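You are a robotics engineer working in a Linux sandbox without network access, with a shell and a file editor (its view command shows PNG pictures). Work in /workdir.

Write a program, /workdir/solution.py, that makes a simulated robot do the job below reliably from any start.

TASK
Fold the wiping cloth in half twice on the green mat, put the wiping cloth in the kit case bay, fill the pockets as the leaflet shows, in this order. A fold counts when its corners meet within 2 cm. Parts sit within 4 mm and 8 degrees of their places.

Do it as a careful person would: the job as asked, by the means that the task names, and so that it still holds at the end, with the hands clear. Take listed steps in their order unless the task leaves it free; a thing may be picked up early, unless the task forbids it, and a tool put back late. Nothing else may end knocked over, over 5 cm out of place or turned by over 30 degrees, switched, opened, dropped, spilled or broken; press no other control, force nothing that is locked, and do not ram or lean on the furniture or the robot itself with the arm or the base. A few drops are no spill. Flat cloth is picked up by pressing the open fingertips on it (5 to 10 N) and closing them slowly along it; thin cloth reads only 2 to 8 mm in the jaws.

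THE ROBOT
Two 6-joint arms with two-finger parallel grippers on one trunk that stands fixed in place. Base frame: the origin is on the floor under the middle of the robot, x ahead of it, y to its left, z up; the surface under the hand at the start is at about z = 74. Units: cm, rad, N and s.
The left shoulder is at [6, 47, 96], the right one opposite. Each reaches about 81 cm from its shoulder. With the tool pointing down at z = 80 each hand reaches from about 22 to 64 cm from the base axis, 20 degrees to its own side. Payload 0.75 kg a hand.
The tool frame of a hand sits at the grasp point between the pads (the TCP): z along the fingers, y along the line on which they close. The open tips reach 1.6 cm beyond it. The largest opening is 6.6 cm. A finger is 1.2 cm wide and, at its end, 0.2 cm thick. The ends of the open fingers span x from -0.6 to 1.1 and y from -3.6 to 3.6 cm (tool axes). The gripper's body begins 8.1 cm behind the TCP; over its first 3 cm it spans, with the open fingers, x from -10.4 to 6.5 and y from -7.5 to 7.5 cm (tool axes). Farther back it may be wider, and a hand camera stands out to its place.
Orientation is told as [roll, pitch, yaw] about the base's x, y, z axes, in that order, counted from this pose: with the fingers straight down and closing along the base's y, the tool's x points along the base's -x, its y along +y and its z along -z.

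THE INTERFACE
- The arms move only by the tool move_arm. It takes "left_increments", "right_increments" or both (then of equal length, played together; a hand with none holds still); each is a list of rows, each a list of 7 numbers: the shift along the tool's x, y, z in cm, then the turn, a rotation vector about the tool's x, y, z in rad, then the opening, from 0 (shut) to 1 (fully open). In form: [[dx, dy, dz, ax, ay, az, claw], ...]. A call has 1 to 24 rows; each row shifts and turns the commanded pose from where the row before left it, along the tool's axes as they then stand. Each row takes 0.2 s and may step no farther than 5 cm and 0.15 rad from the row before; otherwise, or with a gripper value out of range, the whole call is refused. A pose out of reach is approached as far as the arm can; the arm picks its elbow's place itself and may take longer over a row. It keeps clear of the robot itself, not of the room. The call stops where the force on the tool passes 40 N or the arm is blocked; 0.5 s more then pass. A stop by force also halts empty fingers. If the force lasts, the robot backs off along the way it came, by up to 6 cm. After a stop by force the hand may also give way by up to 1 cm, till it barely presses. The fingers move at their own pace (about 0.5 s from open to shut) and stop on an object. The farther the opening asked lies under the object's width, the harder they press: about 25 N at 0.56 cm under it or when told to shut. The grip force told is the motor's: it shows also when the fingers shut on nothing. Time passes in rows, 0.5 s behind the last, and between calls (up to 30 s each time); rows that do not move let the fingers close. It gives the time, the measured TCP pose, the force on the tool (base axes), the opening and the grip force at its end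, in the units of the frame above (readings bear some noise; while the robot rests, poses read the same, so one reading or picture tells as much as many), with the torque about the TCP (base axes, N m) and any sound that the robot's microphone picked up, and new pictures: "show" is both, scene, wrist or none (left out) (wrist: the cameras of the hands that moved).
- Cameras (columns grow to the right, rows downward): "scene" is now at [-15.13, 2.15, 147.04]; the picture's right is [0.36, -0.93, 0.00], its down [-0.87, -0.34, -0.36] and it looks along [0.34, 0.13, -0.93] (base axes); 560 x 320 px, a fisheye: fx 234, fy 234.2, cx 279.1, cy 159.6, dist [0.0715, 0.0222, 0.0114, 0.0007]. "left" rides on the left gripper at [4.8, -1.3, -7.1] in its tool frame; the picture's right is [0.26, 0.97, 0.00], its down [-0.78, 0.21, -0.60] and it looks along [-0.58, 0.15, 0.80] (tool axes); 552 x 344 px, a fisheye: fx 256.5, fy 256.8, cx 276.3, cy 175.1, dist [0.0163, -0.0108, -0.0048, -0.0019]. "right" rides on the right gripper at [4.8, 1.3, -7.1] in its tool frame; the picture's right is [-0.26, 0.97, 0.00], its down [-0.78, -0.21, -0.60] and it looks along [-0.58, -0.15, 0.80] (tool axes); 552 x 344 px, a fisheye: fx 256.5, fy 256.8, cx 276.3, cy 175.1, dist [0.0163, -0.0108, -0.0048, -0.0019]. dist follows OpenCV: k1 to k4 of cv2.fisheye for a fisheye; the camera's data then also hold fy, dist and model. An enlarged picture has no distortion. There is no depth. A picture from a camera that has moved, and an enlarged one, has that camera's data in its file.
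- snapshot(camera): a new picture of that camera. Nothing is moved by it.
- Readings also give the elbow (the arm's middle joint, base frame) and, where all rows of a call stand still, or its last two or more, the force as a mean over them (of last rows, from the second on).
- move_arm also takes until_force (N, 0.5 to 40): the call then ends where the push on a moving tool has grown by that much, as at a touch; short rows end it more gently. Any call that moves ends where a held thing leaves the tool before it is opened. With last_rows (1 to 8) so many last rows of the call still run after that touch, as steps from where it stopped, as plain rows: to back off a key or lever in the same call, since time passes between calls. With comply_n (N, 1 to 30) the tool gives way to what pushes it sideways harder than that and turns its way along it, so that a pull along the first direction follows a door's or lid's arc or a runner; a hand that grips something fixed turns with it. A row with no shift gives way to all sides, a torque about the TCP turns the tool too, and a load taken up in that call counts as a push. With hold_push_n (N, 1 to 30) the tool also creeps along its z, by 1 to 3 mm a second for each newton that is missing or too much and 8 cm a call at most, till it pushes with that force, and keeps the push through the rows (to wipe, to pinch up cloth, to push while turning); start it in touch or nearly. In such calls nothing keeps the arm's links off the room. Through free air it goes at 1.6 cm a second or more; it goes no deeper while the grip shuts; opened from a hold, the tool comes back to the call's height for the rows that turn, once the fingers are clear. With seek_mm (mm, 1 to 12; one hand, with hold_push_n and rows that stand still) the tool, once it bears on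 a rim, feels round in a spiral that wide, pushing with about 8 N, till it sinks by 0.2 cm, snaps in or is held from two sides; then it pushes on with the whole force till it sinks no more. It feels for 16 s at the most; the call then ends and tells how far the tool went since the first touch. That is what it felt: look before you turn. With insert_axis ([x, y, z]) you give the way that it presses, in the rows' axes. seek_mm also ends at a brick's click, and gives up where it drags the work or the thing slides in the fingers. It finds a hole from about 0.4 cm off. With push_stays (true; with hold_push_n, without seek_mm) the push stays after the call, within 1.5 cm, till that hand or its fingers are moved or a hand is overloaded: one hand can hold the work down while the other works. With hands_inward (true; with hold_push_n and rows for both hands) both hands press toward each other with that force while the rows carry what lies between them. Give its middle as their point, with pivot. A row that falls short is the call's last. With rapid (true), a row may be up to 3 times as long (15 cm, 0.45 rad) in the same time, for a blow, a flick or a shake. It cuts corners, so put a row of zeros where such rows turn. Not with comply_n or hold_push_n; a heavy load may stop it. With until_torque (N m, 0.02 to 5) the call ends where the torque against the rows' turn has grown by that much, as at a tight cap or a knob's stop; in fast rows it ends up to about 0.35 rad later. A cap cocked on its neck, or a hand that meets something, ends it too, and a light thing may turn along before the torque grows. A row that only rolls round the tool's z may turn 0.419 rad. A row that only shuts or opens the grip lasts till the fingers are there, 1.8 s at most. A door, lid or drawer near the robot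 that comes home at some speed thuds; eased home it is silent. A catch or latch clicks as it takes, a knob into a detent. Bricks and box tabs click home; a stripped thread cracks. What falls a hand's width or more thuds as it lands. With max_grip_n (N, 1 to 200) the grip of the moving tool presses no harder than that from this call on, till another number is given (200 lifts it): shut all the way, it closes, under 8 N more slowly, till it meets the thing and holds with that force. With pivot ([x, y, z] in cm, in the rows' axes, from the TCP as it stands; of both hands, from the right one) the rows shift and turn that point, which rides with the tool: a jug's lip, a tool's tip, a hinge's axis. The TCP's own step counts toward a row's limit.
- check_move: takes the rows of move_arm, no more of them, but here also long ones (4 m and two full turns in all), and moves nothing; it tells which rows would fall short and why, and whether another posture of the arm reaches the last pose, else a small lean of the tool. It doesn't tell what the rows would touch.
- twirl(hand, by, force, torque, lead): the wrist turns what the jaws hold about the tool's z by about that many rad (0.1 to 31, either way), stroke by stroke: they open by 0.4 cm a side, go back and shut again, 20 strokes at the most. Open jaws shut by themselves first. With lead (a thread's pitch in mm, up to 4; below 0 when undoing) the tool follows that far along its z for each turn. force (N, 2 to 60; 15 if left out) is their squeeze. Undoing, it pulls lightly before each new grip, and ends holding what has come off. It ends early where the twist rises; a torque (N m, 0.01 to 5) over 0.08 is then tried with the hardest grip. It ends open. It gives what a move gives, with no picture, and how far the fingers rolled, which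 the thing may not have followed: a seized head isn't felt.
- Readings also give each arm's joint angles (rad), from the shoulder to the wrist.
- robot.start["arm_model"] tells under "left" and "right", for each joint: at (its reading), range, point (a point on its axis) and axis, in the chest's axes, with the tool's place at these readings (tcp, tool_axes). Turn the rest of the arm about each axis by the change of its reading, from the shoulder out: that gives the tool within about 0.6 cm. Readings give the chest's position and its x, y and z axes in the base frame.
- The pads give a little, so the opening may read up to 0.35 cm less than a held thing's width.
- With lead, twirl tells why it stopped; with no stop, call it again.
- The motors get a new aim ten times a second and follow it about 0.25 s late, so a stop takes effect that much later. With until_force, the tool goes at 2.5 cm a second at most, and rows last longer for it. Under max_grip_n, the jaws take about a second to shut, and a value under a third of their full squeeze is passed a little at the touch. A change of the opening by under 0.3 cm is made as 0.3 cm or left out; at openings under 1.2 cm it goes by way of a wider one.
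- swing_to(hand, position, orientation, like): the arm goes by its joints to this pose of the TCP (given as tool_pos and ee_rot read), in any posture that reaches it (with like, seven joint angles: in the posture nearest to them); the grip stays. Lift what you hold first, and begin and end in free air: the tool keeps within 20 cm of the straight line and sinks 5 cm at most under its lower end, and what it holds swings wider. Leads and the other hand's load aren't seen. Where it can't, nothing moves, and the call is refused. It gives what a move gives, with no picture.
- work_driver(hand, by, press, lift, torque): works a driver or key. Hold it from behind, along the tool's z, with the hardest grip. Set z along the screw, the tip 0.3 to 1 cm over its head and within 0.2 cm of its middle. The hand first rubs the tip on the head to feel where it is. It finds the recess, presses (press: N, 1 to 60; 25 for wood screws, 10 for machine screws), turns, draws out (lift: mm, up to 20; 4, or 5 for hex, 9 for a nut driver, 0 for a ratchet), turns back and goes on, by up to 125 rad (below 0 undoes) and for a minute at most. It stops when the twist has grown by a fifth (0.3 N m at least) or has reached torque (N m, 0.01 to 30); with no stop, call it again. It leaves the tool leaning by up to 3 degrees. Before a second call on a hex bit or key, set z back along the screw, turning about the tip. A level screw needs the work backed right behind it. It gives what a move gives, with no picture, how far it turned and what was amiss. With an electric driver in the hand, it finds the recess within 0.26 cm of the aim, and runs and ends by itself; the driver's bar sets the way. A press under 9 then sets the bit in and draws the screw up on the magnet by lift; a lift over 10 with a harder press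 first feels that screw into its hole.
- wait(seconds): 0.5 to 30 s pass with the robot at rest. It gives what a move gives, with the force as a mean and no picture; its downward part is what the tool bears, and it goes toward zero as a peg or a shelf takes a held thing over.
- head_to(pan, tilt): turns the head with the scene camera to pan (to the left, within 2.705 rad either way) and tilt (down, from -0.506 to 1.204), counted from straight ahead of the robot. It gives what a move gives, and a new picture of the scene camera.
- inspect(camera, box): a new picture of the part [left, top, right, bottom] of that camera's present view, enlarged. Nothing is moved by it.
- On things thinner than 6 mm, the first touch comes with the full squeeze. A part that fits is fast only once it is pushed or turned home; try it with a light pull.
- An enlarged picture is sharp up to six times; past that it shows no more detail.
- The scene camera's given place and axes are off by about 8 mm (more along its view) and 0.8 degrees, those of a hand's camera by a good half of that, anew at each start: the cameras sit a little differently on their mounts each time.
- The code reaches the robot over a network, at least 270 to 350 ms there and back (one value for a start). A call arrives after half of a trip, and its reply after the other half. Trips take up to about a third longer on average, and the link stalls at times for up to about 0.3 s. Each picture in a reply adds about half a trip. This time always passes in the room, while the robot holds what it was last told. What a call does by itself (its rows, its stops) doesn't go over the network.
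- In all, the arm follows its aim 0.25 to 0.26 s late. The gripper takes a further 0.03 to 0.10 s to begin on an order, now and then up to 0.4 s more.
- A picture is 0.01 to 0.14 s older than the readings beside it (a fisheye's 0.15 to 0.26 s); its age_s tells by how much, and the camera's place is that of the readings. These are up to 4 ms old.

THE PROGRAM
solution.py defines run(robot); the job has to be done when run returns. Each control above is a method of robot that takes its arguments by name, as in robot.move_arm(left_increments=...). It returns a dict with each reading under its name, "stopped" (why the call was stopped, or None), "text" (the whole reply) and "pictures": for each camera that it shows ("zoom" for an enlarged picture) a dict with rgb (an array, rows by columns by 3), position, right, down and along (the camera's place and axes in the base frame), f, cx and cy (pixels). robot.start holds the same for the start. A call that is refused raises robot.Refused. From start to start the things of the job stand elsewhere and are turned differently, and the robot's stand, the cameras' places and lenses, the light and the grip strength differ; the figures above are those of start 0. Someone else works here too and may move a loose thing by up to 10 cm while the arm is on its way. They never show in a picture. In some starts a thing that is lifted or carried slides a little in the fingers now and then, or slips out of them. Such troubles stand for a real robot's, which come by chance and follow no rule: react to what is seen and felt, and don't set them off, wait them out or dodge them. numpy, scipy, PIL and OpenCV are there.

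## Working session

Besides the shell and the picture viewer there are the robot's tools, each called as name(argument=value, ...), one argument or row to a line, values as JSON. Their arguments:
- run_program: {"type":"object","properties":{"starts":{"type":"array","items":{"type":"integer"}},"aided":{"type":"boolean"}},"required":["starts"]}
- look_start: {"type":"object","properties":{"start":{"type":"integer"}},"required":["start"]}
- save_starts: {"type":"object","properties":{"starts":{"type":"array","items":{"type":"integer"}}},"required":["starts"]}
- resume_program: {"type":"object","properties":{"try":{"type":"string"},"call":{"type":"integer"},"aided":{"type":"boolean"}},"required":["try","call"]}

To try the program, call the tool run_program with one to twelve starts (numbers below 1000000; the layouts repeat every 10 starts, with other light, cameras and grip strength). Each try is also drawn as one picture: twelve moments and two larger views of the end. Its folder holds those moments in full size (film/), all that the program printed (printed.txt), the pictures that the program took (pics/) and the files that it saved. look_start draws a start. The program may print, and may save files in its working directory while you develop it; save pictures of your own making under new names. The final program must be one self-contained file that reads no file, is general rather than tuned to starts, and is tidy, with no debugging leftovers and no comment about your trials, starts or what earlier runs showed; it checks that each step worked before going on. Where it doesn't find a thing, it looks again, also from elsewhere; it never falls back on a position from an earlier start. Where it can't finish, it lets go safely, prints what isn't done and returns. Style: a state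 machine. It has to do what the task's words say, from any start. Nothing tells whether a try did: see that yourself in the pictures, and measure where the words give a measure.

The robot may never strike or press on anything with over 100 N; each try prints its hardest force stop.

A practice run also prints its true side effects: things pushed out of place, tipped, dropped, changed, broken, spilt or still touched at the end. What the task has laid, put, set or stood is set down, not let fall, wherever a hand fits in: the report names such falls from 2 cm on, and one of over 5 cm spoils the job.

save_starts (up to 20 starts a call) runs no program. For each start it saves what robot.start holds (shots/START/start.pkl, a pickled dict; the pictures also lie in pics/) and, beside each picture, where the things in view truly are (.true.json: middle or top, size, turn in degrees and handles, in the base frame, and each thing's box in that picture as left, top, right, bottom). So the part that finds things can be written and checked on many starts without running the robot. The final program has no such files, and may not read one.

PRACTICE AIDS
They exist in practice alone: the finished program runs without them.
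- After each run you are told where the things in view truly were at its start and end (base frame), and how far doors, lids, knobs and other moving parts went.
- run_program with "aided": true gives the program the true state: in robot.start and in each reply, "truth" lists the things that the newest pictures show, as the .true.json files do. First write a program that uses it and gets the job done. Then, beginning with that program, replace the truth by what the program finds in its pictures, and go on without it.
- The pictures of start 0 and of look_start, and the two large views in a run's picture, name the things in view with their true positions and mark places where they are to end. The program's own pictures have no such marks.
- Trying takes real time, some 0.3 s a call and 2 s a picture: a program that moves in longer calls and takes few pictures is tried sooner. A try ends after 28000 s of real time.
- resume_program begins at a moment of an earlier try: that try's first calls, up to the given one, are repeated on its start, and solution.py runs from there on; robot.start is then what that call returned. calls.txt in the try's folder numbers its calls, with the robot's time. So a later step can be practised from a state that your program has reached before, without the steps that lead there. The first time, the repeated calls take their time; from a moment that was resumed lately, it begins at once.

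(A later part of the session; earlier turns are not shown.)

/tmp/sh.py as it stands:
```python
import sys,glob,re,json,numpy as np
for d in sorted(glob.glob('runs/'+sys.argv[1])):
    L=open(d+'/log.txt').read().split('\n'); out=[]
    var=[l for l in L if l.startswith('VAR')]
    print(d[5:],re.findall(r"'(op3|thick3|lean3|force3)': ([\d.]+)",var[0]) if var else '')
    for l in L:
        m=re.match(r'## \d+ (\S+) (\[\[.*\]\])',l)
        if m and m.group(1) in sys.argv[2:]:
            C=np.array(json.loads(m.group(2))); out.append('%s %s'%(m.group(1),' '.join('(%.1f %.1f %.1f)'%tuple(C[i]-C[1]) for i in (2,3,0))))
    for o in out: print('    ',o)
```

```bash
cd /workdir; cat src/40_cloth.py
```

```text
# ---------------------------------------------------------------- seeing the cloth

class Cloth:
    """The cloth's outline as the scene camera, or an arm's, shows it."""

    STEP = 0.15

    def __init__(self, rig, centre, span, height=0.2, width=None, yaw=0.0, arm=None):
        view = rig.zoom(rectangle(at(centre, TABLE), yaw, span, width or span), arm)
        grid = level_grid(at(centre, TABLE + height), yaw, span, width or span, self.STEP)
        mask = sample(yellow_mask(view).astype(np.float32), view.project(grid)) > 0.5
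        labels, _ = ndimage.label(ndimage.binary_opening(mask, iterations=2))
        areas = np.bincount(labels.ravel()) * self.STEP ** 2
        self.points = grid[(labels > 0) & (areas[labels] >= min(25, areas[1:].max(initial=0)))] * [1, 1, 0]
        self.area = len(self.points) * self.STEP ** 2
        require(self.area > 3, "the cloth is not in view")
        middle, sides, angle = cv2.minAreaRect(self.points[:, :2].astype(np.float32))
        self.centre = at(middle, 0)
        self.length, self.width = max(sides), min(sides)
        self.yaw = np.radians(angle) + (np.pi / 2 if sides[1] > sides[0] else 0)

    @property
    def folds(self):
        """How often the cloth is folded in half, by its outline; None for any other shape."""
        if self.area < 0.7 * self.length * self.width:
            return None
        if self.width > 26:
            return 0
        if 13 < self.width < 21:
            return 1 if self.length > 26 else 2 if self.length < 22 else None
        return None

    def axis(self, direction):
        """The direction along the cloth's sides that is nearest to this one."""
        return toward(heading(direction) + wrap(self.yaw - heading(direction), np.pi / 2))

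    def corner(self, direction):
        return self.points[np.argmax(self.points @ direction)]

    def edge(self, point, direction):
        """Where the line through this point leaves the cloth in this direction."""
        offsets = self.points - point
        reaches = offsets[abs(offsets @ left_of(direction)) < 0.6] @ direction
        require(len(reaches), "the cloth's edge is not in view")
        return point + direction * reaches.max()

    def square(self):
        """The middle of the flat cloth's corners, the direction of its sides that run ahead, and their length."""
        diagonal = self.axis(AHEAD) + left_of(self.axis(AHEAD))
        corners = np.array([self.corner(rz(-quarter * np.pi / 2) @ diagonal) for quarter in range(4)])
        middle = corners.mean(0)
        return middle, unit(unit(corners[:2] - corners[2:]).sum(0)), norm(corners - middle).mean() * np.sqrt(2)


# ---------------------------------------------------------------- touching and gripping cloth

def park(rig, arms):
    """Takes the hands out of the scene camera's way to the mat."""
    rig.move({arm: [arm.upright([34, 33 * arm.side, 98], -0.9 * arm.side)] for arm in arms})


def withdraw(rig, arms):
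    rig.move({arm: [arm.reaching(at(arm.tip + [1, 4 * arm.side, 0], 90), arm.pose.R)] for arm in arms})
    park(rig, arms)


def downward(arms):
    """The option that makes the hands press straight down, however they lean."""
    return dict(insert_axis=[float(v) for v in unit(sum(arm.aim.T @ -UP for arm in arms))])


def across(arm, tips, closing, least=0.0):
    """The tool's turn with a level closing line, leaned inward about that line as far as the reach needs."""
    inward = left_of(closing) * -np.sign(left_of(closing)[1]) * arm.side
    R = rz(heading(inward)) @ TOOL_DOWN
    return tilt(inward, arm.lean_for([tip + UP * height for tip in tips for height in (0, 5)], R, inward, least)) @ R


def flat_hand(tip, inward, roll, gap, most=1.05):
    """The pose that lies as flat as the table lets it, with the lower fingertip (or the shut tips) at this point."""
    body = np.array([[x, y, -8.1 - TIP] for x in (-10.4, 6.5) for y in (-7.5, 7.5)])
    for lean in np.arange(most, 0, -0.02):
        R = tilt(inward, lean) @ rz(heading(-left_of(inward)) + roll) @ TOOL_DOWN
        middle = tip + R[:, 1] * np.sign(R[2, 1]) * gap / 2
        if (middle + body @ R.T)[:, 2].min() > TABLE + 0.9:
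            break
    return tipped(middle, R)


def press_on(rig, goals, opening, force, plumb=True, **options):
    """Lowers the fingertips onto the cloth and presses them on it. Returns the options that keep up the push."""
    for height, step in ((6, 3.0), (2.2, 2.0), (1.2, 0.5), (0.4, 0.4)):
        rig.move({arm: [raised(goal, height)] for arm, goal in goals.items()}, step, still=1, opening=opening)
    push = dict(hold_push_n=force, **(downward(goals) if plumb else {}))
    rig.grip(goals, [opening] * 8, **push, **options)
    return push


def closing_gaps(opening):
    return [*np.linspace(opening, 1.3, int((opening - 1.3) / 0.45) + 1), 0.0, 0.0, 0.0]


def pinch(rig, plans):
    """Presses the open fingers on the cloth and closes them along it, by each arm's (pose, opening) steps."""
    opening = next(iter(plans.values()))[0][1]
    push = press_on(rig, {arm: plan[0][0] for arm, plan in plans.items()}, opening, 7)
    for _ in range(4):
        if rig.follow(plans, may_stop=True, **push):
            break
        plans = {arm: plan[min(sum(gap > arm.gap for _, gap in plan[1:]), len(plan) - 3):]
                 for arm, plan in plans.items()}
    require(all(arm.holds for arm in plans), "the fingers caught no cloth")


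def face_pinch_plan(spot, R, opening=4.4):
    """Steps in which both fingers gather the cloth between them."""
    return [(tipped(at(spot, TABLE + 0.15 + 0.5 * abs(R[2, 0])), R), gap) for gap in closing_gaps(opening)]


def edge_pinch_plan(edge, inward, R, opening=4.8):
    """Steps in which one finger stays on the cloth while the other sweeps its edge in along the mat."""
    pinned = at(edge, TABLE) + inward * (opening - 0.9)
    plan = []
    for gap in closing_gaps(opening):
        angle = min(np.arcsin(0.15 / max(gap, 1.3)), 0.1)
        height = (max(gap, 0.5) / 2 + 0.2) * np.sin(angle) + 0.5 * abs(R[2, 0])
        plan.append((tipped(pinned - inward * gap / 2 * np.cos(angle) + UP * height, tilt(inward, angle) @ R), gap))
    return plan


def let_go(rig, shifts, openings):
    """Opens the fingers step by step, each hand shifting by half of its opening along its direction."""
    rig.play({arm: [(direction * step / 2, STILL, opening) for step, opening in zip(np.diff([0, *openings]), openings)]
              for arm, direction in shifts.items()}, may_stop=True)


def hold_down(rig, spot, along):
    """Presses the left hand's shut fingertips on the cloth and keeps them pressed."""
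    R = across(rig.left, [at(spot + along * way, TABLE) for way in (0, 3)], along, 0.7)
    pin = tipped(at(spot, TABLE + 0.5), R)
    rig.move({rig.left: [Pose(pin.p + LEFT * 6 + UP * 9, R)]}, opening=0)
    press_on(rig, {rig.left: pin}, 0.0, 4, push_stays=True)


def push_pin(rig, shift):
    """Slides the left fingertips, and the cloth under them."""
    count = int(norm(shift) / 0.4) + 1
    rig.play({rig.left: [(shift / count, STILL, 0.0)] * count + [(STILL, STILL, 0.0)]},
             hold_push_n=4, push_stays=True, **downward([rig.left]))


def lift_pin(rig):
    pin = rig.left.pose
    rig.move({rig.left: [raised(pin, 6), Pose(pin.p + UP * 11 + LEFT * 6, pin.R)]}, step=1.5)


def abandon_cloth(rig):
    """Lowers what the hands hold of the cloth, lets go of it and takes the hands away."""
    holding = [arm for arm in rig.arms if arm.holds]
    if holding:
        rig.move({arm: [raised(arm.pose, min(0, TABLE + 5.5 - arm.tip[2]))] for arm in holding}, 1.5, may_stop=True)
        let_go(rig, {arm: STILL for arm in holding}, (1.5, 3, 3))
    for arm in rig.arms:
        pose = arm.pose
        if arm.tip[2] < SAFE_HEIGHT:
            rig.move({arm: [Pose(pose.p - pose.R[:, 2] * 5 + UP * height, pose.R) for height in (2, 11)]}, 1.5,
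                     may_stop=True)
        rig.move({arm: arm.swing(arm.upright([34, 33 * arm.side, 98], -0.9 * arm.side))}, may_stop=True)


# ---------------------------------------------------------------- the first fold

def fold_by_hanging(rig, cloth, line):
    """Lifts the cloth by the middle of its sides, so that its halves hang together, and lays it down so.

    It ends with its middle at this y and its spine toward the robot."""
    centre, ahead, length = cloth.square()
    offsets = {arm: left_of(ahead) * arm.side * (length / 2 - 1.9) for arm in rig.arms}
    turns = {arm: tilt(-ahead, 0.01) @ across(arm, [at(centre + offsets[arm] + ahead, TABLE)], ahead)
             for arm in rig.arms}

    def pose(arm, point, height, squared, lean):
        square = rz(-heading(ahead) * squared)
        return arm.reaching(at(point + square @ offsets[arm] * 0.99, TABLE + height),
                            tilt(AHEAD, lean) @ square @ turns[arm])

    def go(*stations, **options):
        rig.move({arm: [pose(arm, *station) for station in stations] for arm in rig.arms}, **options)
        require(all(arm.holds for arm in rig.arms), "the cloth slipped from the fingers")

    pinch(rig, {arm: face_pinch_plan(centre + offsets[arm], turns[arm]) for arm in rig.arms})
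    go((centre, 7, 0, 0), step=1.5, still=1)
    probe(rig, 'lift1', centre, 40)  # dev
    drop = length / 2 - 1.7
    begin = np.array([55.0, line, 0])
    go((centre, drop + 4, 0, 0), step=2)
    go(*[(centre + (begin - centre) * t, drop + 4, t, 0) for t in (0.25, 0.5, 0.75, 1)], step=2, still=3)
    laying = ((4, drop + 0.5, 0), (8, drop - 2.4, 0.08), (drop / 2 + 6, drop / 2, 0.28), (drop + 4, 2.6, 0.4),
              (drop + 6, 1.1, 0.4))
    go(*[(begin - AHEAD * back, height, 1, lean) for back, height, lean in laying], step=1.2, still=1)
    probe(rig, 'laid1', begin - AHEAD * 14, 40)  # dev
    let_go(rig, {arm: -AHEAD for arm in rig.arms}, (1.5, 3.0, 4.6, 4.6))
    rig.move({arm: [raised(arm.pose, 10)] for arm in rig.arms}, step=1.2)
    withdraw(rig, rig.arms)


def slide_strip(rig, cloth, spine, goal):
    """Slides the strip under a shut fingertip of each hand, keeping it taut, till its spine faces left."""
    along = -left_of(spine)
    angle = -heading(along) * 1.06
    stretch = 0.04 + max(0, 31 - cloth.length) / 24
    steps = np.linspace(0, 1, int(max(abs(angle) * 12, norm(goal - cloth.centre)) / 1.2) + 5)
    plans = {}
    for arm in rig.arms:
        hold = arm.side * (along * 12 - spine * 2 * min(1, -angle))
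        tips = [at(cloth.centre + (goal - cloth.centre) * t + rz(angle * t) @ hold * (1 + stretch * min(1, 4 * t)),
                   TABLE + 0.3) for t in steps]
        out = toward(arm.bearing(tips[-1]))
        turns = [rz(heading(out) + angle * (t - 1) - 0.8) @ TOOL_DOWN for t in steps]
        lean = arm.lean_for(tips, turns[-1], out)
        plans[arm] = [(tipped(tip, tilt(out, max(lean * t, arm.lean_for([tip], R, out))) @ R), 0.0)
                      for t, tip, R in zip(steps, tips, turns)]
        plans[arm] += plans[arm][-1:]
    rig.follow(plans, **press_on(rig, {arm: plan[0][0] for arm, plan in plans.items()}, 0.0, 4, plumb=False))
    rig.move({arm: [raised(arm.pose, 10)] for arm in rig.arms}, step=2)
    withdraw(rig, rig.arms)


# ---------------------------------------------------------------- the second fold

def find_mouth(rig, edge, along):
    """Where the right hand's camera sees farthest in under the arched edge, over a finger's width, and how far."""
    step = 0.1
    centre = at(edge + left_of(along) * 2, TABLE)
    view = rig.zoom(rectangle(centre, heading(along), 7, 7), rig.right)
    grid = level_grid(centre, heading(along), 6, 6, step)
    clear = sample(ndimage.gaussian_filter(view.rgb[..., 1] - view.rgb[..., 0], 2), view.project(grid)) > 0
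    depths = np.cumprod(clear, 1).sum(1) * step - 1
    depths = ndimage.uniform_filter1d(ndimage.minimum_filter1d(depths, 11), 5)
    best = np.argmax(depths)
    return edge + along * (best * step - 3), depths[best]


def raise_arch(rig, corner, along):
    """Pushes the pinned corner along the open edge until both layers arch up. Returns the arch's mouth."""
    for way in (1.3, 0.6, 0.6):
        push_pin(rig, along * way)
    for _ in range(3):
        push_pin(rig, along * 0.6)
        mouth, depth = find_mouth(rig, corner + along * ((rig.left.tip - corner) @ along + 3.3), along)
        tell(rig, 'mouth%d' % _); note('MOUTH', np.round([(rig.left.tip - corner) @ along - 2, (mouth - rig.left.tip) @ along, depth], 1))  # dev
        if depth > 1.1:
            return mouth
    raise Trouble("the cloth's lower layer does not lift")


def grip_corner(rig, corner, along, inward, opening=4.4, depth=3.3):
    """Slips a finger of the right hand under both layers of the open edge, runs it to the corner and shuts.

    Returns how far along and inward of the corner the fingertips hold the cloth."""
    left, right = rig.arms
    pose = lambda point, height=0.2, gap=opening: flat_hand(at(point, TABLE + height), inward, 0.0, gap)
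    hold_down(rig, corner + along * 2 + inward * 4.5, along)
    lookout = corner + along * 12.3
    rig.move({right: [tipped(at(lookout - along * 4.8 - inward * 10, 90), tilt(inward, 0.75) @ TOOL_DOWN),
                      pose(lookout - inward * 3, 8)]}, opening=opening)
    rig.move({right: [pose(lookout - inward * 1.8, 2.2)]}, 2.0, still=1)
    mouth = raise_arch(rig, corner, along)
    outside, inside = mouth - inward * 1.8, mouth + inward * depth
    for height, step in ((1.5, 1.2), (1.0, 0.5), (0.5, 0.4)):
        rig.move({right: [raised(pose(outside), height - 0.2)]}, step, still=1)
    down = dict(hold_push_n=3, **downward([right]))
    rig.grip([right], [opening] * 5, **down)
    rig.follow({right: [(pose(point), opening) for point in [*np.linspace(outside, inside, 10), inside]]}, **down)
    probe(rig, 'under', mouth, 20)  # dev
    rig.play({right: [(UP * 0.6, STILL, opening)] * 3, left: [(-along * 0.3, STILL, 0.0)] * 3})
    lift_pin(rig)
    hold_down(rig, mouth + along * 5 + inward * 3, along)
    goal = corner + along * 4.2 + inward * depth
    rig.move({right: [pose(goal + along, 1.2)]}, step=0.6, still=1)
    rig.move({right: [pose(goal, 1.2)]}, step=0.4, still=2)
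    rig.follow({right: [(pose(goal, 1.8 - 0.6 * gap / opening, gap), gap) for gap in closing_gaps(opening)]},
               may_stop=True)
    flap(rig, 'shut', goal)  # dev
    require(right.gap > 0.185, "the right hand does not hold both layers")
    held = right.tip - corner
    lift_pin(rig)
    park(rig, [left])
    rig.move({right: [Pose(right.pose.p + UP * 4 + along + inward * 0.7, right.pose.R)]}, step=1, still=2)
    rig.move({right: [Pose(right.pose.p - UP * 2.5 - along - inward * 0.7, right.pose.R)]}, step=1, still=1)
    require(right.holds, "the cloth slipped from the fingers")
    return held @ along - 1.35, held @ inward - 1.1


def fold_by_turning(rig, cloth, spine_inset=1.8, hem=2.4, turned_over=2.98):
    """Turns the strip's near half over like a page. Its open side is on the right."""
    left, right = rig.arms
    ahead = cloth.axis(AHEAD)
    aside = left_of(ahead)
    corner = cloth.corner(-ahead - aside)
    width, length = (cloth.corner(aside - ahead) - corner) @ aside, (cloth.corner(ahead - aside) - corner) @ ahead
    holds = {right: grip_corner(rig, corner, ahead, aside), left: (hem, width - spine_inset)}
    seen = Cloth(rig, cloth.centre, 40)
    tell(rig, 'held')  # dev
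    edge = seen.edge(seen.corner(aside - ahead) - aside * spine_inset + ahead * 2, -ahead)
    R = across(left, [at(edge, TABLE)], ahead, 0.3)
    pinch(rig, {left: edge_pinch_plan(edge, ahead, R)})
    rig.move({left: [raised(left.pose, 5)], right: [raised(right.pose, 4)]}, step=1.5, still=1)
    flap(rig, 'lift2', corner + aside * 8, 26)  # dev

    def go(target, *stations, **options):
        """Takes the held corners through stations (way short of the far corner, height, roll of the right hand)."""
        require(left.holds and right.holds, "the cloth slipped from the fingers")
        paths = {left: [], right: []}
        for back, height, roll in stations:
            tips = {arm: target - ahead * (along + back) + aside * inset for arm, (along, inset) in holds.items()}
            paths[left].append(left.reaching(at(tips[left], TABLE + max(height, 1.8)), R))
            paths[right].append(flat_hand(at(tips[right], TABLE + height), aside, -roll, 0.0, 1.15))
        rig.move(paths, **options)

    def far_corner(seen):
        return seen.corner(ahead - aside) - ahead * 0.4

    target, radius = corner + ahead * (55 - 0.4 * cloth.centre[1] - corner[0]), length / 2 - 3
    go(target, (length - 2 * max(holds[right][0], 3) - 6.5, 10, 0.8), (radius + 3, radius - 0.6, 1.3),
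       step=1.5, still=2)
    holds[left] = (hem, holds[right][1] + (left.tip - right.tip) @ aside - 0.2)
    target = far_corner(Cloth(rig, target + ahead * 3 + aside * 6, 14, width=22, yaw=heading(ahead)))
    tell(rig, 'aim')  # dev
    go(target, (radius - 1, radius - 1, 1.7), (radius - 4, radius - 3, 2.1), (4, 6.2, 2.7), step=1.5, still=2)
    target = far_corner(Cloth(rig, target, 8, yaw=heading(ahead), arm=right)) + ahead * OPT['ax'] + aside * OPT['ay']
    C = tell(rig, 'late'); note('late', (target - C[[0, 3]].mean(0))[:2])  # dev
    for station, step in (((1.2, 3.9, 2.95), 1.0), ((0.3, 2.6, turned_over), 0.7), ((0, 1.8, turned_over), 0.5)):
        go(target, station, step=step, still=1)
    flap(rig, 'laid2', target - ahead * 8 + aside * 8, 28)  # dev
    let_go(rig, {left: STILL}, (1.5, 2.8, 2.8))
    pose = left.pose
    rig.move({left: [Pose(pose.p + ahead * 0.7 + UP * 4, pose.R),
                     Pose(pose.p + ahead * 1.5 + aside * 3 + UP * 10, pose.R)]}, step=1.2)
    if OPT['pin2']:
        hold_down(rig, target - ahead * 6 + aside * 8, ahead)
        probe(rig, 'pin2', target - ahead * 8 + aside * 8, 28)  # dev
    tip = right.tip
    rig.follow({right: [(flat_hand(tip, aside, -turned_over, gap, 1.15), gap) for gap in (0.0, 1.5, 2.2, 3.0, 3.0)]},
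               may_stop=True)
    pose = right.pose
    rig.move({right: [Pose(pose.p - aside * 4.5 + UP, pose.R), Pose(pose.p - aside * 7 + UP * 9, pose.R @ rz(-0.4))]},
             step=1.0)
    if OPT['pin2']:
        lift_pin(rig)
    rig.move({right: [right.upright([42, -25, 96], -1.5)]})
    withdraw(rig, rig.arms)


# ---------------------------------------------------------------- into the bay

def twist(rig, centre, goal, angle):
    """Turns and shifts the folded cloth under the open fingertips of the upright left hand."""
    arm = rig.left

    def within_reach(point):
        out = at(point - arm.shoulder, 0)
        return at(point - unit(out) * max(0, norm(out) - 57.5), TABLE + 0.7)

    begin = within_reach(centre)
    end = within_reach(goal + rz(angle) @ (begin - centre))
    steps = np.linspace(0, 1, int(max(abs(angle) / 0.1, norm(end - begin))) + 3)
    plan = [(tipped(begin + (end - begin) * t, rz(arm.bearing(end) + angle * (t - 0.5)) @ TOOL_DOWN), FULL_GAP)
            for t in [*steps, 1]]
    rig.move({arm: arm.swing(raised(plan[0][0], 12))}, opening=FULL_GAP)
    rig.follow({arm: plan}, **press_on(rig, {arm: plan[0][0]}, FULL_GAP, 5, plumb=False))
    rig.move({arm: [raised(arm.pose, 10)]}, step=2)
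    rig.move({arm: arm.swing(arm.upright([34, 33, 98], -0.9))})


def shovel(rig, edge, out, depth=2.8):
    """Slips a finger of the right hand under the cloth's spine, while the left hand holds it down, and shuts."""
    left, right = rig.arms
    R = rz(heading(left_of(out))) @ TOOL_DOWN

    def pose(inside, height, lean=1.05, gap=FULL_GAP):
        lower = out * np.cos(lean) - UP * np.sin(lean)
        return tipped(at(edge - out * inside, TABLE + height) - lower * (gap / 2 + 0.2), tilt(-out, lean) @ R)

    hold_down(rig, edge - out * (5 + OPT['advance'] * 3), AHEAD)
    rig.move({right: [right.reaching(at(edge + out * 10, 90), tilt(-out, 0.65) @ R), pose(-2, 8)]}, opening=FULL_GAP)
    for height, step in ((2.2, 2.0), (1.2, 0.5), (0.3, 0.4)):
        rig.move({right: [pose(-1.5, height)]}, step, still=1)
    down = dict(hold_push_n=3, **downward([right]))
    rig.grip([right], [FULL_GAP] * 6, **down)
    depth -= OPT['advance'] * 1.0
    rig.follow({right: [(pose(inside, 0), FULL_GAP) for inside in [*np.linspace(-1.5, depth, 13), depth]]}, **down)
    probe(rig, 'under3', edge, 20); rig.snapshot(right)  # dev
    lift, lean = OPT['lift'], OPT['lean']
    if lift:
        lift_pin(rig)
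        rig.play({right: [(UP * 0.6, STILL, FULL_GAP)] * 3})
        rig.settle({right: pose(depth, lift, max(1.05, lean))}, 0.45)
        probe(rig, 'raised3', edge, 20)  # dev
    plan = []
    for gap in closing_gaps(FULL_GAP):
        shut = 1 - gap / FULL_GAP
        plan.append((pose(depth + OPT['advance'] * max(0, 3.2 - max(gap, 0.5)), lift + 0.66 * shut * (not lift),
                          max(1.05, lean) + (lean - max(1.05, lean)) * shut, gap), gap))
    rig.follow({right: plan}, may_stop=True)
    probe(rig, 'shut3', edge, 20); note('gap', right.gap)  # dev
    require(right.gap > 0.3, "the right hand does not hold all four layers")
    if not lift:
        lift_pin(rig)
    park(rig, [left])


def draw_into_bay(rig, cloth, bay):
    """Takes the folded cloth by its spine and draws it over the case's rim, so that it never hangs."""
    arm, entry = rig.right, bay.entry
    out = cloth.axis(entry)
    shovel(rig, cloth.edge(cloth.centre, out), out)
    wall, rim = bay.centre - entry * bay.to_wall, bay.centre - entry * bay.to_edge
    end = bay.centre + entry * (min(bay.to_edge - 0.6, 9.3) - 2)

    def pose(point, height, lean=0.7, lead=entry):
        return arm.reaching(at(point, TABLE + height), tilt(-lead, lean) @ rz(heading(left_of(lead))) @ TOOL_DOWN)

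    def go(*stations, step=1.2):
        rig.move({arm: [pose(*station) for station in stations]}, step, still=1)
        require(arm.holds, "the cloth slipped from the fingers")

    go((arm.tip + out, 4, 0.78, out), step=1.0)
    probe(rig, 'lift3', arm.tip - out * 4, 30)  # dev
    go((wall - entry * 12.4, 6.5), (wall - entry * 4.4, 9))
    rig.settle({arm: pose(wall - entry * 4.4, 9)}, 0.5)
    probe(rig, 'rim3', wall - entry * 8, 36)  # dev
    go((rim + entry * 3, 9), (rim + entry * 8, 7))
    probe(rig, 'half3', rim, 36)  # dev
    go((end - entry * 3, 4.3, 0.35), (end, 3.0, 0.35))
    probe(rig, 'in3', bay.centre, 36)  # dev
    go((end, 1.7, 0.35), step=1.0)
    let_go(rig, {arm: STILL}, (1.8, 2.8, 2.8))
    rig.move({arm: [pose(end + entry * 1.8, height, 0.35) for height in (6, 14)]}, step=1.2)
    rest(rig, arm)
```

```bash
cd /workdir; cat src/30_mat.py; cat src/80_job.py
```

```text
# ---------------------------------------------------------------- colours and edges

def shares(view):
    """Red, green and blue as shares of each pixel's brightness."""
    return np.moveaxis(view.rgb / (view.rgb.sum(-1, keepdims=True) + 30), -1, 0)


def greenness(view):
    red, green, _ = shares(view)
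    return 3 * (green - red)


def yellow_mask(view):
    red, green, blue = shares(view)
    return (green - blue > 0.17) & (red - green > -0.02) & (red - green < 0.16)


def blue_mask(view):
    red, green, blue = shares(view)
    return (blue - green > 0.08) & (blue - red > 0.15)


def largest(mask):
    labels, count = ndimage.label(mask)
    return labels == 1 + np.argmax(np.bincount(labels.ravel())[1:]) if count else mask


def pixels_of(mask):
    return np.argwhere(mask)[:, ::-1].astype(float)


def polygon_edges(corners, count):
    """Points along the sides of a level, anticlockwise polygon, with the sides' directions."""
    corners = np.asarray(corners, float)
    sides = np.roll(corners, -1, 0) - corners
    steps = (np.arange(count) + 0.5) / count
    points = corners[:, None] + sides[:, None] * steps[None, :, None]
    return points.reshape(-1, 3), np.repeat(unit(sides), count, 0)


def rectangle(centre, yaw, length, width):
    signs = np.array([[-1, -1, 0], [1, -1, 0], [1, 1, 0], [-1, 1, 0]]) / 2
    return centre + (signs * [length, width, 0]) @ rz(yaw).T


def level_grid(centre, yaw, length, width, step):
    """A level grid of points round the centre."""
    along, across = np.meshgrid(np.arange(-length / 2, length / 2, step), np.arange(-width / 2, width / 2, step),
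                                indexing="ij")
    return centre + along[..., None] * toward(yaw) + across[..., None] * toward(yaw + np.pi / 2)


def trace_edges(view, image, hidden, points, tangents, reach, least):
    """Looks across a model outline for the steepest inward rise of the image.

    Returns the edge pixels, their inward normals and which of them were found."""
    pixels = view.project(points)
    normals = unit(view.project(points + 0.05 * tangents) - pixels)[:, ::-1] * [1, -1]
    inward = view.project(points + 0.05 * np.cross(UP, tangents)) - pixels
    normals *= np.sign((inward * normals).sum(1))[:, None]
    offsets = np.arange(-reach - 2, reach + 2.1, 0.5)
    grid = pixels[:, None] + normals[:, None] * offsets[None, :, None]
    slope = 2 * ndimage.gaussian_filter1d(sample(image, grid), 2, axis=1, order=1)
    slope[ndimage.maximum_filter1d(sample(hidden.astype(np.float32), grid, 1.0), 11, axis=1) > 0] = 0
    best = np.clip(slope.argmax(1), 1, len(offsets) - 2)
    before, peak, after = (slope[np.arange(len(points)), best + k] for k in (-1, 0, 1))
    ahead = unit(points - view.pose.p) @ view.pose.R[:, 2] > 0.3
    found = ahead & (peak > least) & (before > 0) & (after > 0) & (peak >= np.maximum(before, after))
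    offset = offsets[best] + 0.25 * (before - after) / np.minimum(before - 2 * peak + after, -1e-9)
    return pixels + normals * offset[:, None], normals, found


# ---------------------------------------------------------------- the mat, and calibration on it

def mat_outline(mat):
    return polygon_edges(rectangle(at(mat, TABLE), mat[2], MAT_SIDE, MAT_SIDE), 50)


def mat_layers(view):
    """The image in which the mat's edge rises, and the mask of what may cover that edge."""
    return greenness(view), (view.rgb.max(-1) < 55) | yellow_mask(view) | blue_mask(view)


def find_mat(view):
    """The mat's middle and turn, roughly, or None."""
    green = ((greenness(view) > 0.3) & ~blue_mask(view)).astype(np.float32)
    covered = np.maximum(green, yellow_mask(view))
    best, mat = 0.8, None
    for yaw in np.radians(np.arange(-44, 45, 2)):
        points = level_grid(np.array([46.0, 0.0, TABLE]), yaw, 90, 100, 0.5)
        score = cv2.blur(sample(covered, view.project(points)), (int(2 * MAT_SIDE),) * 2)
        if score.max() > best:
            best, mat = score.max(), np.r_[points.reshape(-1, 3)[score.argmax(), :2], yaw]
    return mat


def fit_to_mat(views, place, spread, reaches):
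    """Fits unknowns so that the mat's outline falls on its edges in all the views.

    place(unknowns) gives the mat and the views' poses. Returns the unknowns and the share of edges that agree."""
    layers = [mat_layers(view) for view in views]
    unknowns = np.zeros(len(spread))
    for reach in reaches:
        mat, poses = place(unknowns)
        traces = [trace_edges(view.placed(pose), *layer, *mat_outline(mat), reach, 0.05)
                  for view, pose, layer in zip(views, poses, layers)]

        def misses(scaled):
            mat, poses = place(scaled * spread)
            points = mat_outline(mat)[0]
            return np.concatenate([((view.placed(pose).project(points[found]) - edges[found]) * normals[found]).sum(1)
                                   for view, pose, (edges, normals, found) in zip(views, poses, traces)])

        scale = max(0.7, reach / 6)
        soften = lambda miss: np.sign(miss) * scale * np.sqrt(np.log1p((miss / scale) ** 2))
        unknowns = spread * least_squares(lambda scaled: np.r_[soften(misses(scaled)), 2 * scaled],
                                          unknowns / spread, max_nfev=12).x
    miss = misses(unknowns / spread)
    return unknowns, (abs(miss) < 1.5).sum() / (len(views) * len(mat_outline(mat)[0]))


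def calibrate_arms(rig, mat, views):
    """Finds the arms' errors and the mat's true place from (arm, view) pairs of the mat."""
    def place(unknowns):
        for k, arm in enumerate(rig.arms):
            arm.error, arm.rise = unknowns[4 + 12 * k:16 + 12 * k], unknowns[3]
        return mat + unknowns[:3], [arm.camera_at(arm.tool_in(view)) for arm, view in views]

    spread = np.r_[2.0, 2.0, 0.03, 0.25, Arm.SPREAD, Arm.SPREAD]
    unknowns, agreement = fit_to_mat([view for _, view in views], place, spread, (30, 16, 8, 4, 3))
    return place(unknowns)[0], agreement


def calibrate_scene(rig, mat, view):
    """Finds the scene camera's error from one view of the mat."""
    def place(unknowns):
        rig.scene_error = unknowns
        return mat, [rig.corrected(view).pose]

    unknowns, agreement = fit_to_mat([view], place, np.array([1.5] * 3 + [0.03] * 3), (24, 10, 4, 3))
    place(unknowns)
    return agreement


def calibrate(rig):
    """Finds the mat, and the errors of the arms and cameras from pictures of it. Returns the mat's middle."""
    rig.move({arm: [arm.upright([30, 45 * arm.side, 106], 0)] for arm in rig.arms})
    rig.aim_head(0)
    scene = rig.zoom(rectangle(np.array([46, 4, TABLE]), 0, 56, 62))
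    mat = find_mat(scene)
    require(mat is not None, "the green mat is not in view")
    views = []
    for x, y, z, yaw, lean in ((-14, 16, 100, 0, 0), (-16, 16, 89, 0, 0), (-6, 16, 92, 0.7, 0.55),
                               (0, 17, 92, 2.6, 0), (0, 26, 97, 2.0, 0), (-14, 17, 89, 1.5, 0)):
        rig.move({arm: [arm.upright(at(mat, z) + [x, y * arm.side, 0], -yaw * arm.side, lean)] for arm in rig.arms},
                 still=3)
        views += [(arm, rig.snapshot(arm)) for arm in rig.arms]
    mat, agreement = calibrate_arms(rig, mat, views)
    scene_agreement = calibrate_scene(rig, mat, scene)
    calibrated(rig, mat, agreement, scene_agreement)  # dev
    require(agreement > 0.25 and scene_agreement > 0.4, "the pictures of the mat do not agree")
    return at(mat, TABLE)


# ---------------------------------------------------------------- the job

class Job:
    """The state machine. Each state does one step, checks it and returns the next state, or None at the end."""

    TRIES = 4
    # Where the left hand stands parts for the right one, and the patches (head pan, middle, size) that hold parts.
    STAGES = [np.array([x, 0.0, TABLE]) for x in (34, 45)]
    PATCHES = ((0.6, (49, 40), (66, 50)), (0.0, (46, 2), (56, 48)), (-0.3, (46, -32), (56, 40)))

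    def __init__(self, robot):
        self.robot, self.rig = robot, Rig(robot)
        self.case = Case(kit_parts())
        self.mat = self.cloth = self.spine = self.transfer = self.grasp = None
        self.folds, self.stowed = 0, False
        self.tries = Counter()

    def run(self):
        state = self.calibrate
        while state:
            try:
                note('STATE', state.__name__, len(self.robot.log), self.transfer.part.name if self.transfer else '')  # dev
                state = state()
            except (Trouble, self.robot.Refused) as trouble:
                print(f"{state.__name__}: {trouble}")
                note('TROUBLE', state.__name__, trouble)  # dev
                state = self.recover()
        undone = (["fold the cloth twice"] * (self.folds < 2) + ["put the cloth in the bay"] * (not self.stowed)
                  + [f"seat the {part.name}" for part in self.case.empty])
        print("Not done: " + "; ".join(undone) if undone else "The job is done.")

    def may_try(self, *step):
        self.tries[step] += 1
        return self.tries[step] <= self.TRIES

    def recover(self):
        """Frees the hands and takes them away, then goes on from a fresh look."""
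        for _ in range(3):
            try:
                self.free_hands()
                break
            except (Trouble, self.robot.Refused) as trouble:
                print(f"recover: {trouble}")
                note('TROUBLE recover', trouble)  # dev
        self.tries["trouble"] += 1
        if self.tries["trouble"] > 5 * self.TRIES:
            return None
        return self.calibrate if self.case.home is None else self.choose_part if self.stowed else self.assess_cloth

    def free_hands(self):
        rig, grasp = self.rig, self.grasp
        if not self.stowed:
            return abandon_cloth(rig)
        if grasp and grasp.holds:
            spot = self.free_stage(grasp.part)
            grasp.move([raised(grasp.arm.pose, max(0, SAFE_HEIGHT + 1 - grasp.pose.p[2]))], 1.5)
            grasp.move([Pose(grasp.arm.pose.p + at(spot - grasp.pose.p, 0), grasp.arm.pose.R)], 2.5)
            grasp.set_down(spot)
        elif grasp:
            grasp.release(TAKING_ROOM)
        self.grasp = None
        for arm in rig.arms:
            rest(rig, arm)

    def calibrate(self):
        if not self.may_try("calibrate"):
            return None
        self.mat = calibrate(self.rig)
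        park(self.rig, self.rig.arms)
        find_case(self.rig, self.case)
        self.case.home = self.case.pose
        return self.assess_cloth

    # ------------------------------------------------------------ the cloth

    def strip_place(self):
        """Where the strip lies for the second fold, with room for the flat right hand beside the case."""
        return np.array([43.2, max(5.5, self.case.corners(0)[:, 1].max() + 23.3), 0.0])

    def packet_place(self):
        """Where the folded cloth lies before it is drawn into the bay."""
        bay = self.case.bay()
        place = bay.centre - bay.entry * (bay.to_wall + 25.7)
        return place + left_of(bay.entry) * (np.clip(place[0], 36, 47) - place[0])

    def assess_cloth(self):
        """Tells from the cloth's outline what has been done to it, and what comes next."""
        self.rig.aim_head(0)
        cloth = Cloth(self.rig, self.mat, 60)
        cloth = self.cloth = Cloth(self.rig, cloth.centre, cloth.length + 14, 0.2 + 0.2 * (cloth.folds == 2))
        assessed(self)  # dev
        if cloth.folds is None:
            print("The cloth lies in no shape that can be folded on.")
            return None
        self.folds = cloth.folds
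        if self.folds == 0:
            return self.fold_first
        self.spine = cloth.axis(self.spine)
        if self.folds == 1:
            aligned = self.spine @ LEFT > np.cos(0.13) and norm(cloth.centre - self.strip_place()) < 2.5
            return self.fold_second if aligned and cloth.length > 30.5 else self.align_strip
        faces_bay = self.lead() @ self.case.bay().entry > np.cos(0.25)
        return self.stow_cloth if faces_bay and norm(cloth.centre - self.packet_place()) < 5 else self.turn_packet

    def lead(self):
        return self.spine if OPT['S'] == 1 else left_of(self.spine)

    def fold_first(self):
        if not self.may_try("first fold"):
            return None
        self.spine = -AHEAD
        fold_by_hanging(self.rig, self.cloth, (self.cloth.centre[1] + self.strip_place()[1]) / 2)
        return self.assess_cloth

    def align_strip(self):
        if self.may_try("align strip"):
            slide_strip(self.rig, self.cloth, self.spine, self.strip_place())
            self.spine = LEFT
            return self.assess_cloth
        return self.fold_second

    def fold_second(self):
        if not self.may_try("second fold"):
            return None
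        fold_by_turning(self.rig, self.cloth)
        return self.assess_cloth

    def turn_packet(self):
        if self.may_try("turn packet"):
            angle = wrap(heading(self.case.bay().entry) - heading(self.lead()))
            twist(self.rig, self.cloth.centre, self.packet_place(), angle)
            self.spine = rz(angle) @ self.spine
            return self.assess_cloth
        return self.stow_cloth

    def stow_cloth(self):
        if not self.may_try("stow cloth"):
            return None
        find_case(self.rig, self.case)
        draw_into_bay(self.rig, self.cloth, self.case.bay())
        return self.check_bay

    def check_bay(self):
        find_case(self.rig, self.case)
        cloth = Cloth(self.rig, self.case.bay().centre, 36, 1.0)
        stowed(self, cloth)  # dev
        beyond = abs(seen_from(self.case.pose, cloth.points) - Case.BAY_CENTRE) - Case.BAY_SIDES / 2
        require(cloth.area > 150 and beyond[:, :2].max() < 1.5, "the cloth does not lie in the bay")
        self.stowed = True
        rest(self.rig, self.rig.left)
        return self.choose_part

    # ------------------------------------------------------------ the parts

    def survey(self):
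        """Looks for the loose parts: first standing, then lying, and at last from the left hand's camera."""
        rig, missing, views = self.rig, list(self.case.empty), []

        def search(view, grid, poses_at):
            known = self.case.contents() + [(part, part.pose) for part in self.case.empty if part not in missing]
            for part in find_parts(view, grid, missing, poses_at, known) if missing else ():
                missing.remove(part)

        for pan, centre, sides in self.PATCHES:
            if missing:
                grid = level_grid(at(centre, TABLE), 0, *sides, 0.4)
                rig.aim_head(pan)
                views.append((view_of(rig, grid), grid))
                search(*views[-1], standing)
        for view, grid in views:
            search(view, grid, lying)
        for centre in ((36, 36), (58, 32), (58, 52), (34, 8)) if missing == self.case.empty else ():
            if missing == self.case.empty:
                grid = level_grid(at(centre, TABLE), 0, 32, 32, 0.4)
                rig.move({rig.left: rig.left.swing(rig.left.upright(at(centre, 104) - AHEAD * 10, 0))}, still=3)
                view = view_of(rig, grid, rig.left)
                search(view, grid, standing)
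                search(view, grid, lying)
                rest(rig, rig.left)
        return [part for part in self.case.empty if part not in missing]

    def obstacles(self, part):
        loose = [(other, other.pose) for other in self.case.empty if other is not part and other.pose]
        return [part_block(*each) for each in loose + self.case.contents()] + room_blocks(self.case)

    def free_stage(self, part):
        room = lambda spot: min(block.distance(spot[None] + UP) for block in self.obstacles(part))
        return max(self.STAGES, key=lambda spot: min(room(spot), 6))

    def plan(self, part):
        """Sets the part's next transfer: into its pocket, else upright onto the mat, else into a better lie."""
        left, right = self.rig.arms
        spot = self.free_stage(part)
        upright = Pose(spot, rz(right.bearing(spot) + np.pi / 2))
        choices = [(right, self.case.seat(part), self.seat_part)] if part.stands else []
        if not part.stands or norm(part.pose.p - spot) > 3:
            choices += [(left, upright, self.stage_part), (right, upright, self.stage_part)]
        if not part.stands:
            choices += [(arm, laid(part, spot, arm.bearing(spot) + np.pi, roll), self.stage_part)
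                        for arm in (left, right) for roll in np.arange(4 if part.sides else 1) * np.pi / 2]
        for arm, target, state in choices:
            if arm is left or part.pose.p[1] < 12:
                self.transfer = plan_transfer(arm, part, target, self.obstacles(part), [case_block(self.case)])
                if self.transfer:
                    return state
        return None

    def choose_part(self):
        """Takes on the first part of the leaflet that is found and can be reached."""
        if not self.case.empty:
            return self.check_pockets
        for part in sorted(self.survey(), key=lambda part: norm(part.pose.p - self.STAGES[0]) > 8):
            state = self.tries["part", part] < 2 * self.TRIES and self.plan(part)
            if state:
                self.tries["part", part] += 1
                return state
            note('   noplan', part.name, part.pose.p)  # dev
        return self.choose_part if self.may_try("survey") else None

    def stage_part(self):
        grasp = self.grasp = Grasp(self.rig, self.transfer)
        grasp.take()
        grasp.carry()
        grasp.set_down(composed(self.transfer.end, inverted(self.transfer.grip)).p)
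        rest(self.rig, grasp.arm)
        self.grasp = None
        return grasp.part.stands and self.plan(grasp.part) or self.choose_part

    def seat_part(self):
        grasp = self.grasp = Grasp(self.rig, self.transfer)
        grasp.take()
        grasp.carry()
        Insertion(grasp, self.case).run()
        seated(self, grasp.part)  # dev
        rest(self.rig, grasp.arm)
        self.grasp = None
        return self.choose_part

    def check_pockets(self):
        """Looks at the filled case, and goes back for any part that is not in its pocket."""
        case = self.case
        self.rig.aim_head(-0.3)
        matcher = Matcher(self.rig.zoom(np.r_[case.corners(0), case.corners(11)]), case.pose.p, 0.1)
        scores = {part: matcher.search(part, [pose], shifts_within(1.6, 0.1))[0] for part, pose in case.contents()}
        note('FINAL', np.round(list(scores.values()), 2))  # dev
        case.empty = [part for part in case.parts if scores[part] < 0.15]
        for part in case.empty:
            part.pose = None
        return self.choose_part if case.empty and self.may_try("check pockets") else None


def run(robot):
    Job(robot).run()
```

```bash
cd /workdir; cat dev/spy.py dev/base.py dev/c1.py dev/sum.py dev/pic.py dev/load.py dev/sh.py
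```

```text
import os, pickle, time, traceback
np.set_printoptions(precision=2, suppress=True, linewidth=220)
_out = []
def note(*a):
    if not _out: _out.append(open('log.txt', 'w', buffering=1))
    print(*a, file=_out[0])
TRUTH = {}
NO = int(os.getcwd().split('start')[-1].split('_')[0]) if 'start' in os.getcwd() else 0
class Spy:
    def __init__(s, robot):
        s._r = robot; s.start = robot.start; s.Refused = robot.Refused; s.log = []; s._upd(robot.start); s.t0 = time.time()
        pickle.dump(robot.start, open('start.pkl', 'wb'))
    def _upd(s, r):
        for t in r.get('truth') or []: TRUTH[t['name']] = t
    def __getattr__(s, name):
        def f(**kw):
            t = time.time(); r = getattr(s._r, name)(**kw); s._upd(r)
            s.log.append(dict(n=len(s.log) + 1, name=name, kw=kw, wall=time.time() - t, r={k: v for k, v in r.items() if k != 'pictures'},
                              pics={c: {a: b for a, b in p.items() if a != 'rgb'} for c, p in (r.get('pictures') or {}).items()}))
            if r.get('stopped') or 'out of reach' in r['text']:
                note('   !!', len(s.log), name, r.get('stopped'), [l for l in r['text'].split('\n') if 'out of reach' in l])
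            return r
        return f
    def save(s): pickle.dump(s.log, open('log.pkl', 'wb'))
def state(rig, tag, arms=None):
    for a in arms or rig.arms:
        P = a.pose
        note(len(rig.robot.log), tag, a.name[0], P.p, 'tilt', np.degrees(P.R[:2, 2]).round(1), 'F', a.force, 'Tx %.2f' % (P.R.T @ a.torque)[0], 'gap', a.gap, a.squeeze)
def run(robot):
    spy = Spy(robot)
    try: main(spy)
    except Exception: note(traceback.format_exc()); print(traceback.format_exc()[-600:])
    finally: spy.save(); note('wall', time.time() - spy.t0)
OPT=dict(S=1,pin2=1,ax=0,ay=0,lift=0,lean=.8,advance=0)
NAMES=[p.name for p in kit_parts()]
STATE={}
def calibrated(rig,mat,ag,ag2):
    note('mat',mat*[1,1,57.3],round(ag,2),round(ag2,2),'rise',round(rig.left.rise,2),'dq',*[np.degrees(a.error[6:]) for a in rig.arms])
    pickle.dump((mat,rig.scene_error,[(a.error,a.rise) for a in rig.arms]),open('cal.pkl','wb'))
def spread(C):
    D=norm(C[:,None]-C[None])
    return 'pairs %s diag %s max %.1f'%(np.array([D[0,3],D[1,2],D[0,1],D[2,3]]).round(1),np.array([D[0,2],D[1,3]]).round(1),D.max())
def tell(rig,tag):
    t=TRUTH.get('wiping cloth')
    if not t: note('##',len(rig.robot.log),tag); return np.zeros((4,3))
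    C=np.array(t['own_corners']); note('##',len(rig.robot.log),tag,t['own_corners'],t['lies_open'],t['top_z'],spread(C)); return C
def probe(rig,tag,c,w=40):
    if OPT.get('quiet'): return np.zeros((4,3))
    rig.zoom(rectangle(at(c,75),0,w,w)); return tell(rig,tag)
def flap(rig,tag,c,w=20):
    C=probe(rig,tag,c,w); note('FLAP',tag,*((C[[1,2]]-rig.right.tip)@rig.right.pose.R),rig.right.gap,rig.left.gap)
def rel(C,yaw=0): return ((C-at(C.mean(0),74))@rz(yaw)).round(1).tolist()
def assessed(job):
    c=job.cloth; t=job.tries
    tag='twisted' if t['turn packet',] else 'fold2' if t['second fold',] else 'turned' if t['align strip',] else 'fold1' if t['first fold',] else 'start'
    C=tell(job.rig,tag); s='seen %s %.1f %.1f %.2f yaw %.2f'%(c.centre[:2],c.length,c.width,c.area/c.length/c.width,heading(c.axis(AHEAD)))
    if tag in('fold1','turned'): note('MISS1',(C[3]-C[0])[:2].round(1),(C[2]-C[1])[:2].round(1),s)
    elif tag=='fold2': note('MISS2',rel(C),spread(C),'off',(C[[1,2]].mean(0)-C[[0,3]].mean(0)).round(1),s)
    elif tag=='twisted': note('MISST',rel(C,heading(job.case.bay().entry)),spread(C),s)
    else: note(s)
def stowed(job,c):
    C=tell(job.rig,'bay'); B=job.case.bay(); note('MISS3',rel(C,heading(B.entry)),spread(C),'seen',(c.centre-B.centre)@rz(heading(B.entry)),round(c.length,1),round(c.width,1),'case',job.case.pose.p-job.case.home.p)
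def mark(rig,tag,part=None,*a):
    k=NAMES.index(part.name) if part else ''
    note('##',len(rig.robot.log),'%s%s'%(tag,k),*[round(x,2) if isinstance(x,float) else x for x in a])
def keep(rig,**k):
    STATE[len(rig.robot.log)]={a:tuple(b) for a,b in k.items()}; pickle.dump(STATE,open('state.pkl','wb'))
def seated(job,part):
    if TRUTH: job.rig.zoom(rectangle(job.case.mouth(part),0,10,10),job.rig.right); t=TRUTH[part.name]; mark(job.rig,'done',part,t['centre'],t['tilt'],t['foot_top_z'],'case',TRUTH['kit case']['centre'],TRUTH['kit case']['yaw'])
def main(robot):
    v=NO//10%12
    OPT.update([dict(S=1),dict(S=1,lift=2,lean=.95),dict(S=1,advance=.55),dict(S=2,lift=2,lean=.95),dict(S=2,lift=3,lean=1.15),dict(S=2,advance=.55)][v//2],pin2=v%2); note('VAR',OPT)
    job=Job(robot); job.choose_part=None; job.run() if 1 else 0
import sys,glob,re,os
for d in sorted(glob.glob('/workdir/runs/'+sys.argv[1]),key=lambda d:int(d.split('start')[1])):
    L=open(d+'/log.txt').read().split('\n'); print(os.path.basename(d),*[l[4:].replace("'",'') for l in L if l.startswith('VAR')])
    out=[]
    for l in L:
        if l.startswith('MISS1'): out.append('1:'+l[6:l.index('seen')].replace(' ',',').replace('],[','|').replace(',,',',').strip(','))
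        elif l.startswith('MOUTH'): out.append('m'+l.split()[-1].strip(']'))
        elif l.startswith('FLAP shut'): out.append('g'+l.split()[-2])
        elif l.startswith('MISS2'): out.append('\n     F2 '+l[l.index('pairs'):l.index('seen')])
        elif l.startswith('MISST'): out.append('T '+l[l.index('max')+4:l.index('seen')])
        elif l.startswith('gap'): out.append('g'+l[4:])
        elif l.startswith('MISS3'): out.append('BAY '+l[l.index('pairs'):l.index('seen')])
        elif l.startswith('TROUBLE'): out.append('!'+l[8:].split(' ',1)[1][-22:]+'!')
    print('    ',*out)
"pic.py out cols size RUNGLOB tag...: montage of the zooms logged under these tags"
import sys,glob,re
exec(open('/workdir/dev/load.py').read()); sys.path.insert(0,'/workdir/dev'); from mont import mont
F=[]
for g in sys.argv[4].split(','):
  for d in sorted(glob.glob('/workdir/runs/'+g)):
    r=Run(os.path.basename(d)); T={m[1]:int(m[0]) for m in re.findall(r'## (\d+) (\w+)',open(d+'/log.txt').read())}
    for t in sys.argv[5:]:
        t,_,o=t.partition('@'); ks=[k for k,p in enumerate(r.pics) if p[0]['n']==T.get(t)]
        if ks: F.append(r.pics[ks[0]+int(o or 0)][3])
mont(F,sys.argv[1],int(sys.argv[2]),int(sys.argv[3]))
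import pickle,json,glob,os,sys,cv2,numpy as np
G={}; exec(''.join(open(f).read() for f in sorted(glob.glob('/workdir/src/[1-8]*.py'))),G); globals().update(G)
np.set_printoptions(precision=2,suppress=True,linewidth=220)
class Run:
    def __init__(s,name):
        s.d='/workdir/runs/'+name+'/'; s.start=pickle.load(open(s.d+'start.pkl','rb')); s.log=pickle.load(open(s.d+'log.pkl','rb'))
        s.rig=Rig(s); s.mat,s.rig.scene_error,E=pickle.load(open(s.d+'cal.pkl','rb'))
        for a,(e,r) in zip(s.rig.arms,E): a.error,a.rise=e,r
        files=sorted(f for f in glob.glob(s.d+'pics/*.png') if not os.path.basename(f).startswith('000')); s.pics=[]
        for e in s.log:
            for c,p in e['pics'].items():
                if files: s.pics.append((e,c,p,files.pop(0)))
    def view(s,k):
        e,c,p,f=s.pics[k]; cam=e['kw'].get('camera',c); arm={a.name:a for a in s.rig.arms}.get(cam)
        return s.rig.corrected(View(dict(p,rgb=cv2.imread(f)[:,:,::-1])),arm)
    def truth(s,k): return {t['name']:t for t in s.pics[k][0]['r'].get('truth') or []}
    def zooms(s): return [k for k,p in enumerate(s.pics) if p[1]=='zoom']
import re
NAMES=['air duster can','swab tube','solvent bottle','grease stick','wipes box','ferrule cleaner','eye loupe','dust cap pot']
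def tagged(r,tag,off=0):
    T={m[1]:int(m[0]) for m in re.findall(r'## (\d+) (\S+)',open(r.d+'log.txt').read())}
    ks=[k for k,p in enumerate(r.pics) if p[0]['n']==T.get(tag)]
    return ks[0]+off if ks else None
def runs(g): return [Run(os.path.basename(d)) for d in sorted(glob.glob('/workdir/runs/'+g)) if os.path.exists(d+'/log.pkl')]
def alltruth(r,n=1e9):
    T={}
    for rep in [r.start]+[e['r'] for e in r.log if e['n']<=n]: T.update({t['name']:t for t in rep.get('truth') or []})
    return T
def bgr(v): return np.ascontiguousarray(np.clip(v.rgb[...,::-1],0,255).astype(np.uint8))
def dots(im,px,col=(0,0,255),r=1):
    for p in np.asarray(px).reshape(-1,2):
        if abs(p).max()<3000: cv2.circle(im,(int(round(p[0]*8)),int(round(p[1]*8))),int(r*8),col,-1,cv2.LINE_AA,3)
    return im
def grid(ims,cols,out='/workdir/view/a.png',size=None):
    ims=[cv2.resize(i,(size,int(size*i.shape[0]/i.shape[1])),interpolation=cv2.INTER_AREA) if size else i for i in ims]
    h=max(i.shape[0] for i in ims); w=max(i.shape[1] for i in ims)
    ims=[np.pad(i,((0,h-i.shape[0]),(0,w-i.shape[1]),(0,0))) for i in ims]
    while len(ims)%cols: ims.append(ims[0]*0)
    cv2.imwrite(out,np.vstack([np.hstack(ims[i:i+cols]) for i in range(0,len(ims),cols)]))
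def label(im,t,y=16): cv2.putText(im,str(t),(3,y),0,.55,(0,0,255),1,cv2.LINE_AA); return im
exec(open('/workdir/dev/load.py').read())
import ast
for d in sorted(glob.glob('/workdir/runs/'+sys.argv[1])):
    if not os.path.exists(d+'/log.txt'): continue
    L=open(d+'/log.txt').read().split('\n'); rows=[]
    for l in L:
        m=re.match(r'## (\d+) (\S+) (\[\[.*?\]\]) (\S+) (\S+)',l)
        if m: rows.append((m[2],np.array(ast.literal_eval(m[3]))))
    D=dict(rows)
    if 'bay' not in D: continue
    to=unit(at(D['bay'].mean(0)-D['rim3'].mean(0),0)) if 'rim3' in D else -LEFT
    print(os.path.basename(d), [l for l in L if l.startswith(('down ','under ','shut '))])
    on=False
    for t,C in rows:
        on|=t=='fold2'
        if on:
            e=(C-C[3]); print('   %-8s'%t,'along',(e@to).round(1)[[2,1,0]],'aside',(e@left_of(to)).round(1)[[2,1,0]],'z',(C[:,2]-74).round(1)[[3,2,1,0]],'c3',C[3][:2],'max %.1f'%norm(C[:,None]-C[None]).max())
```

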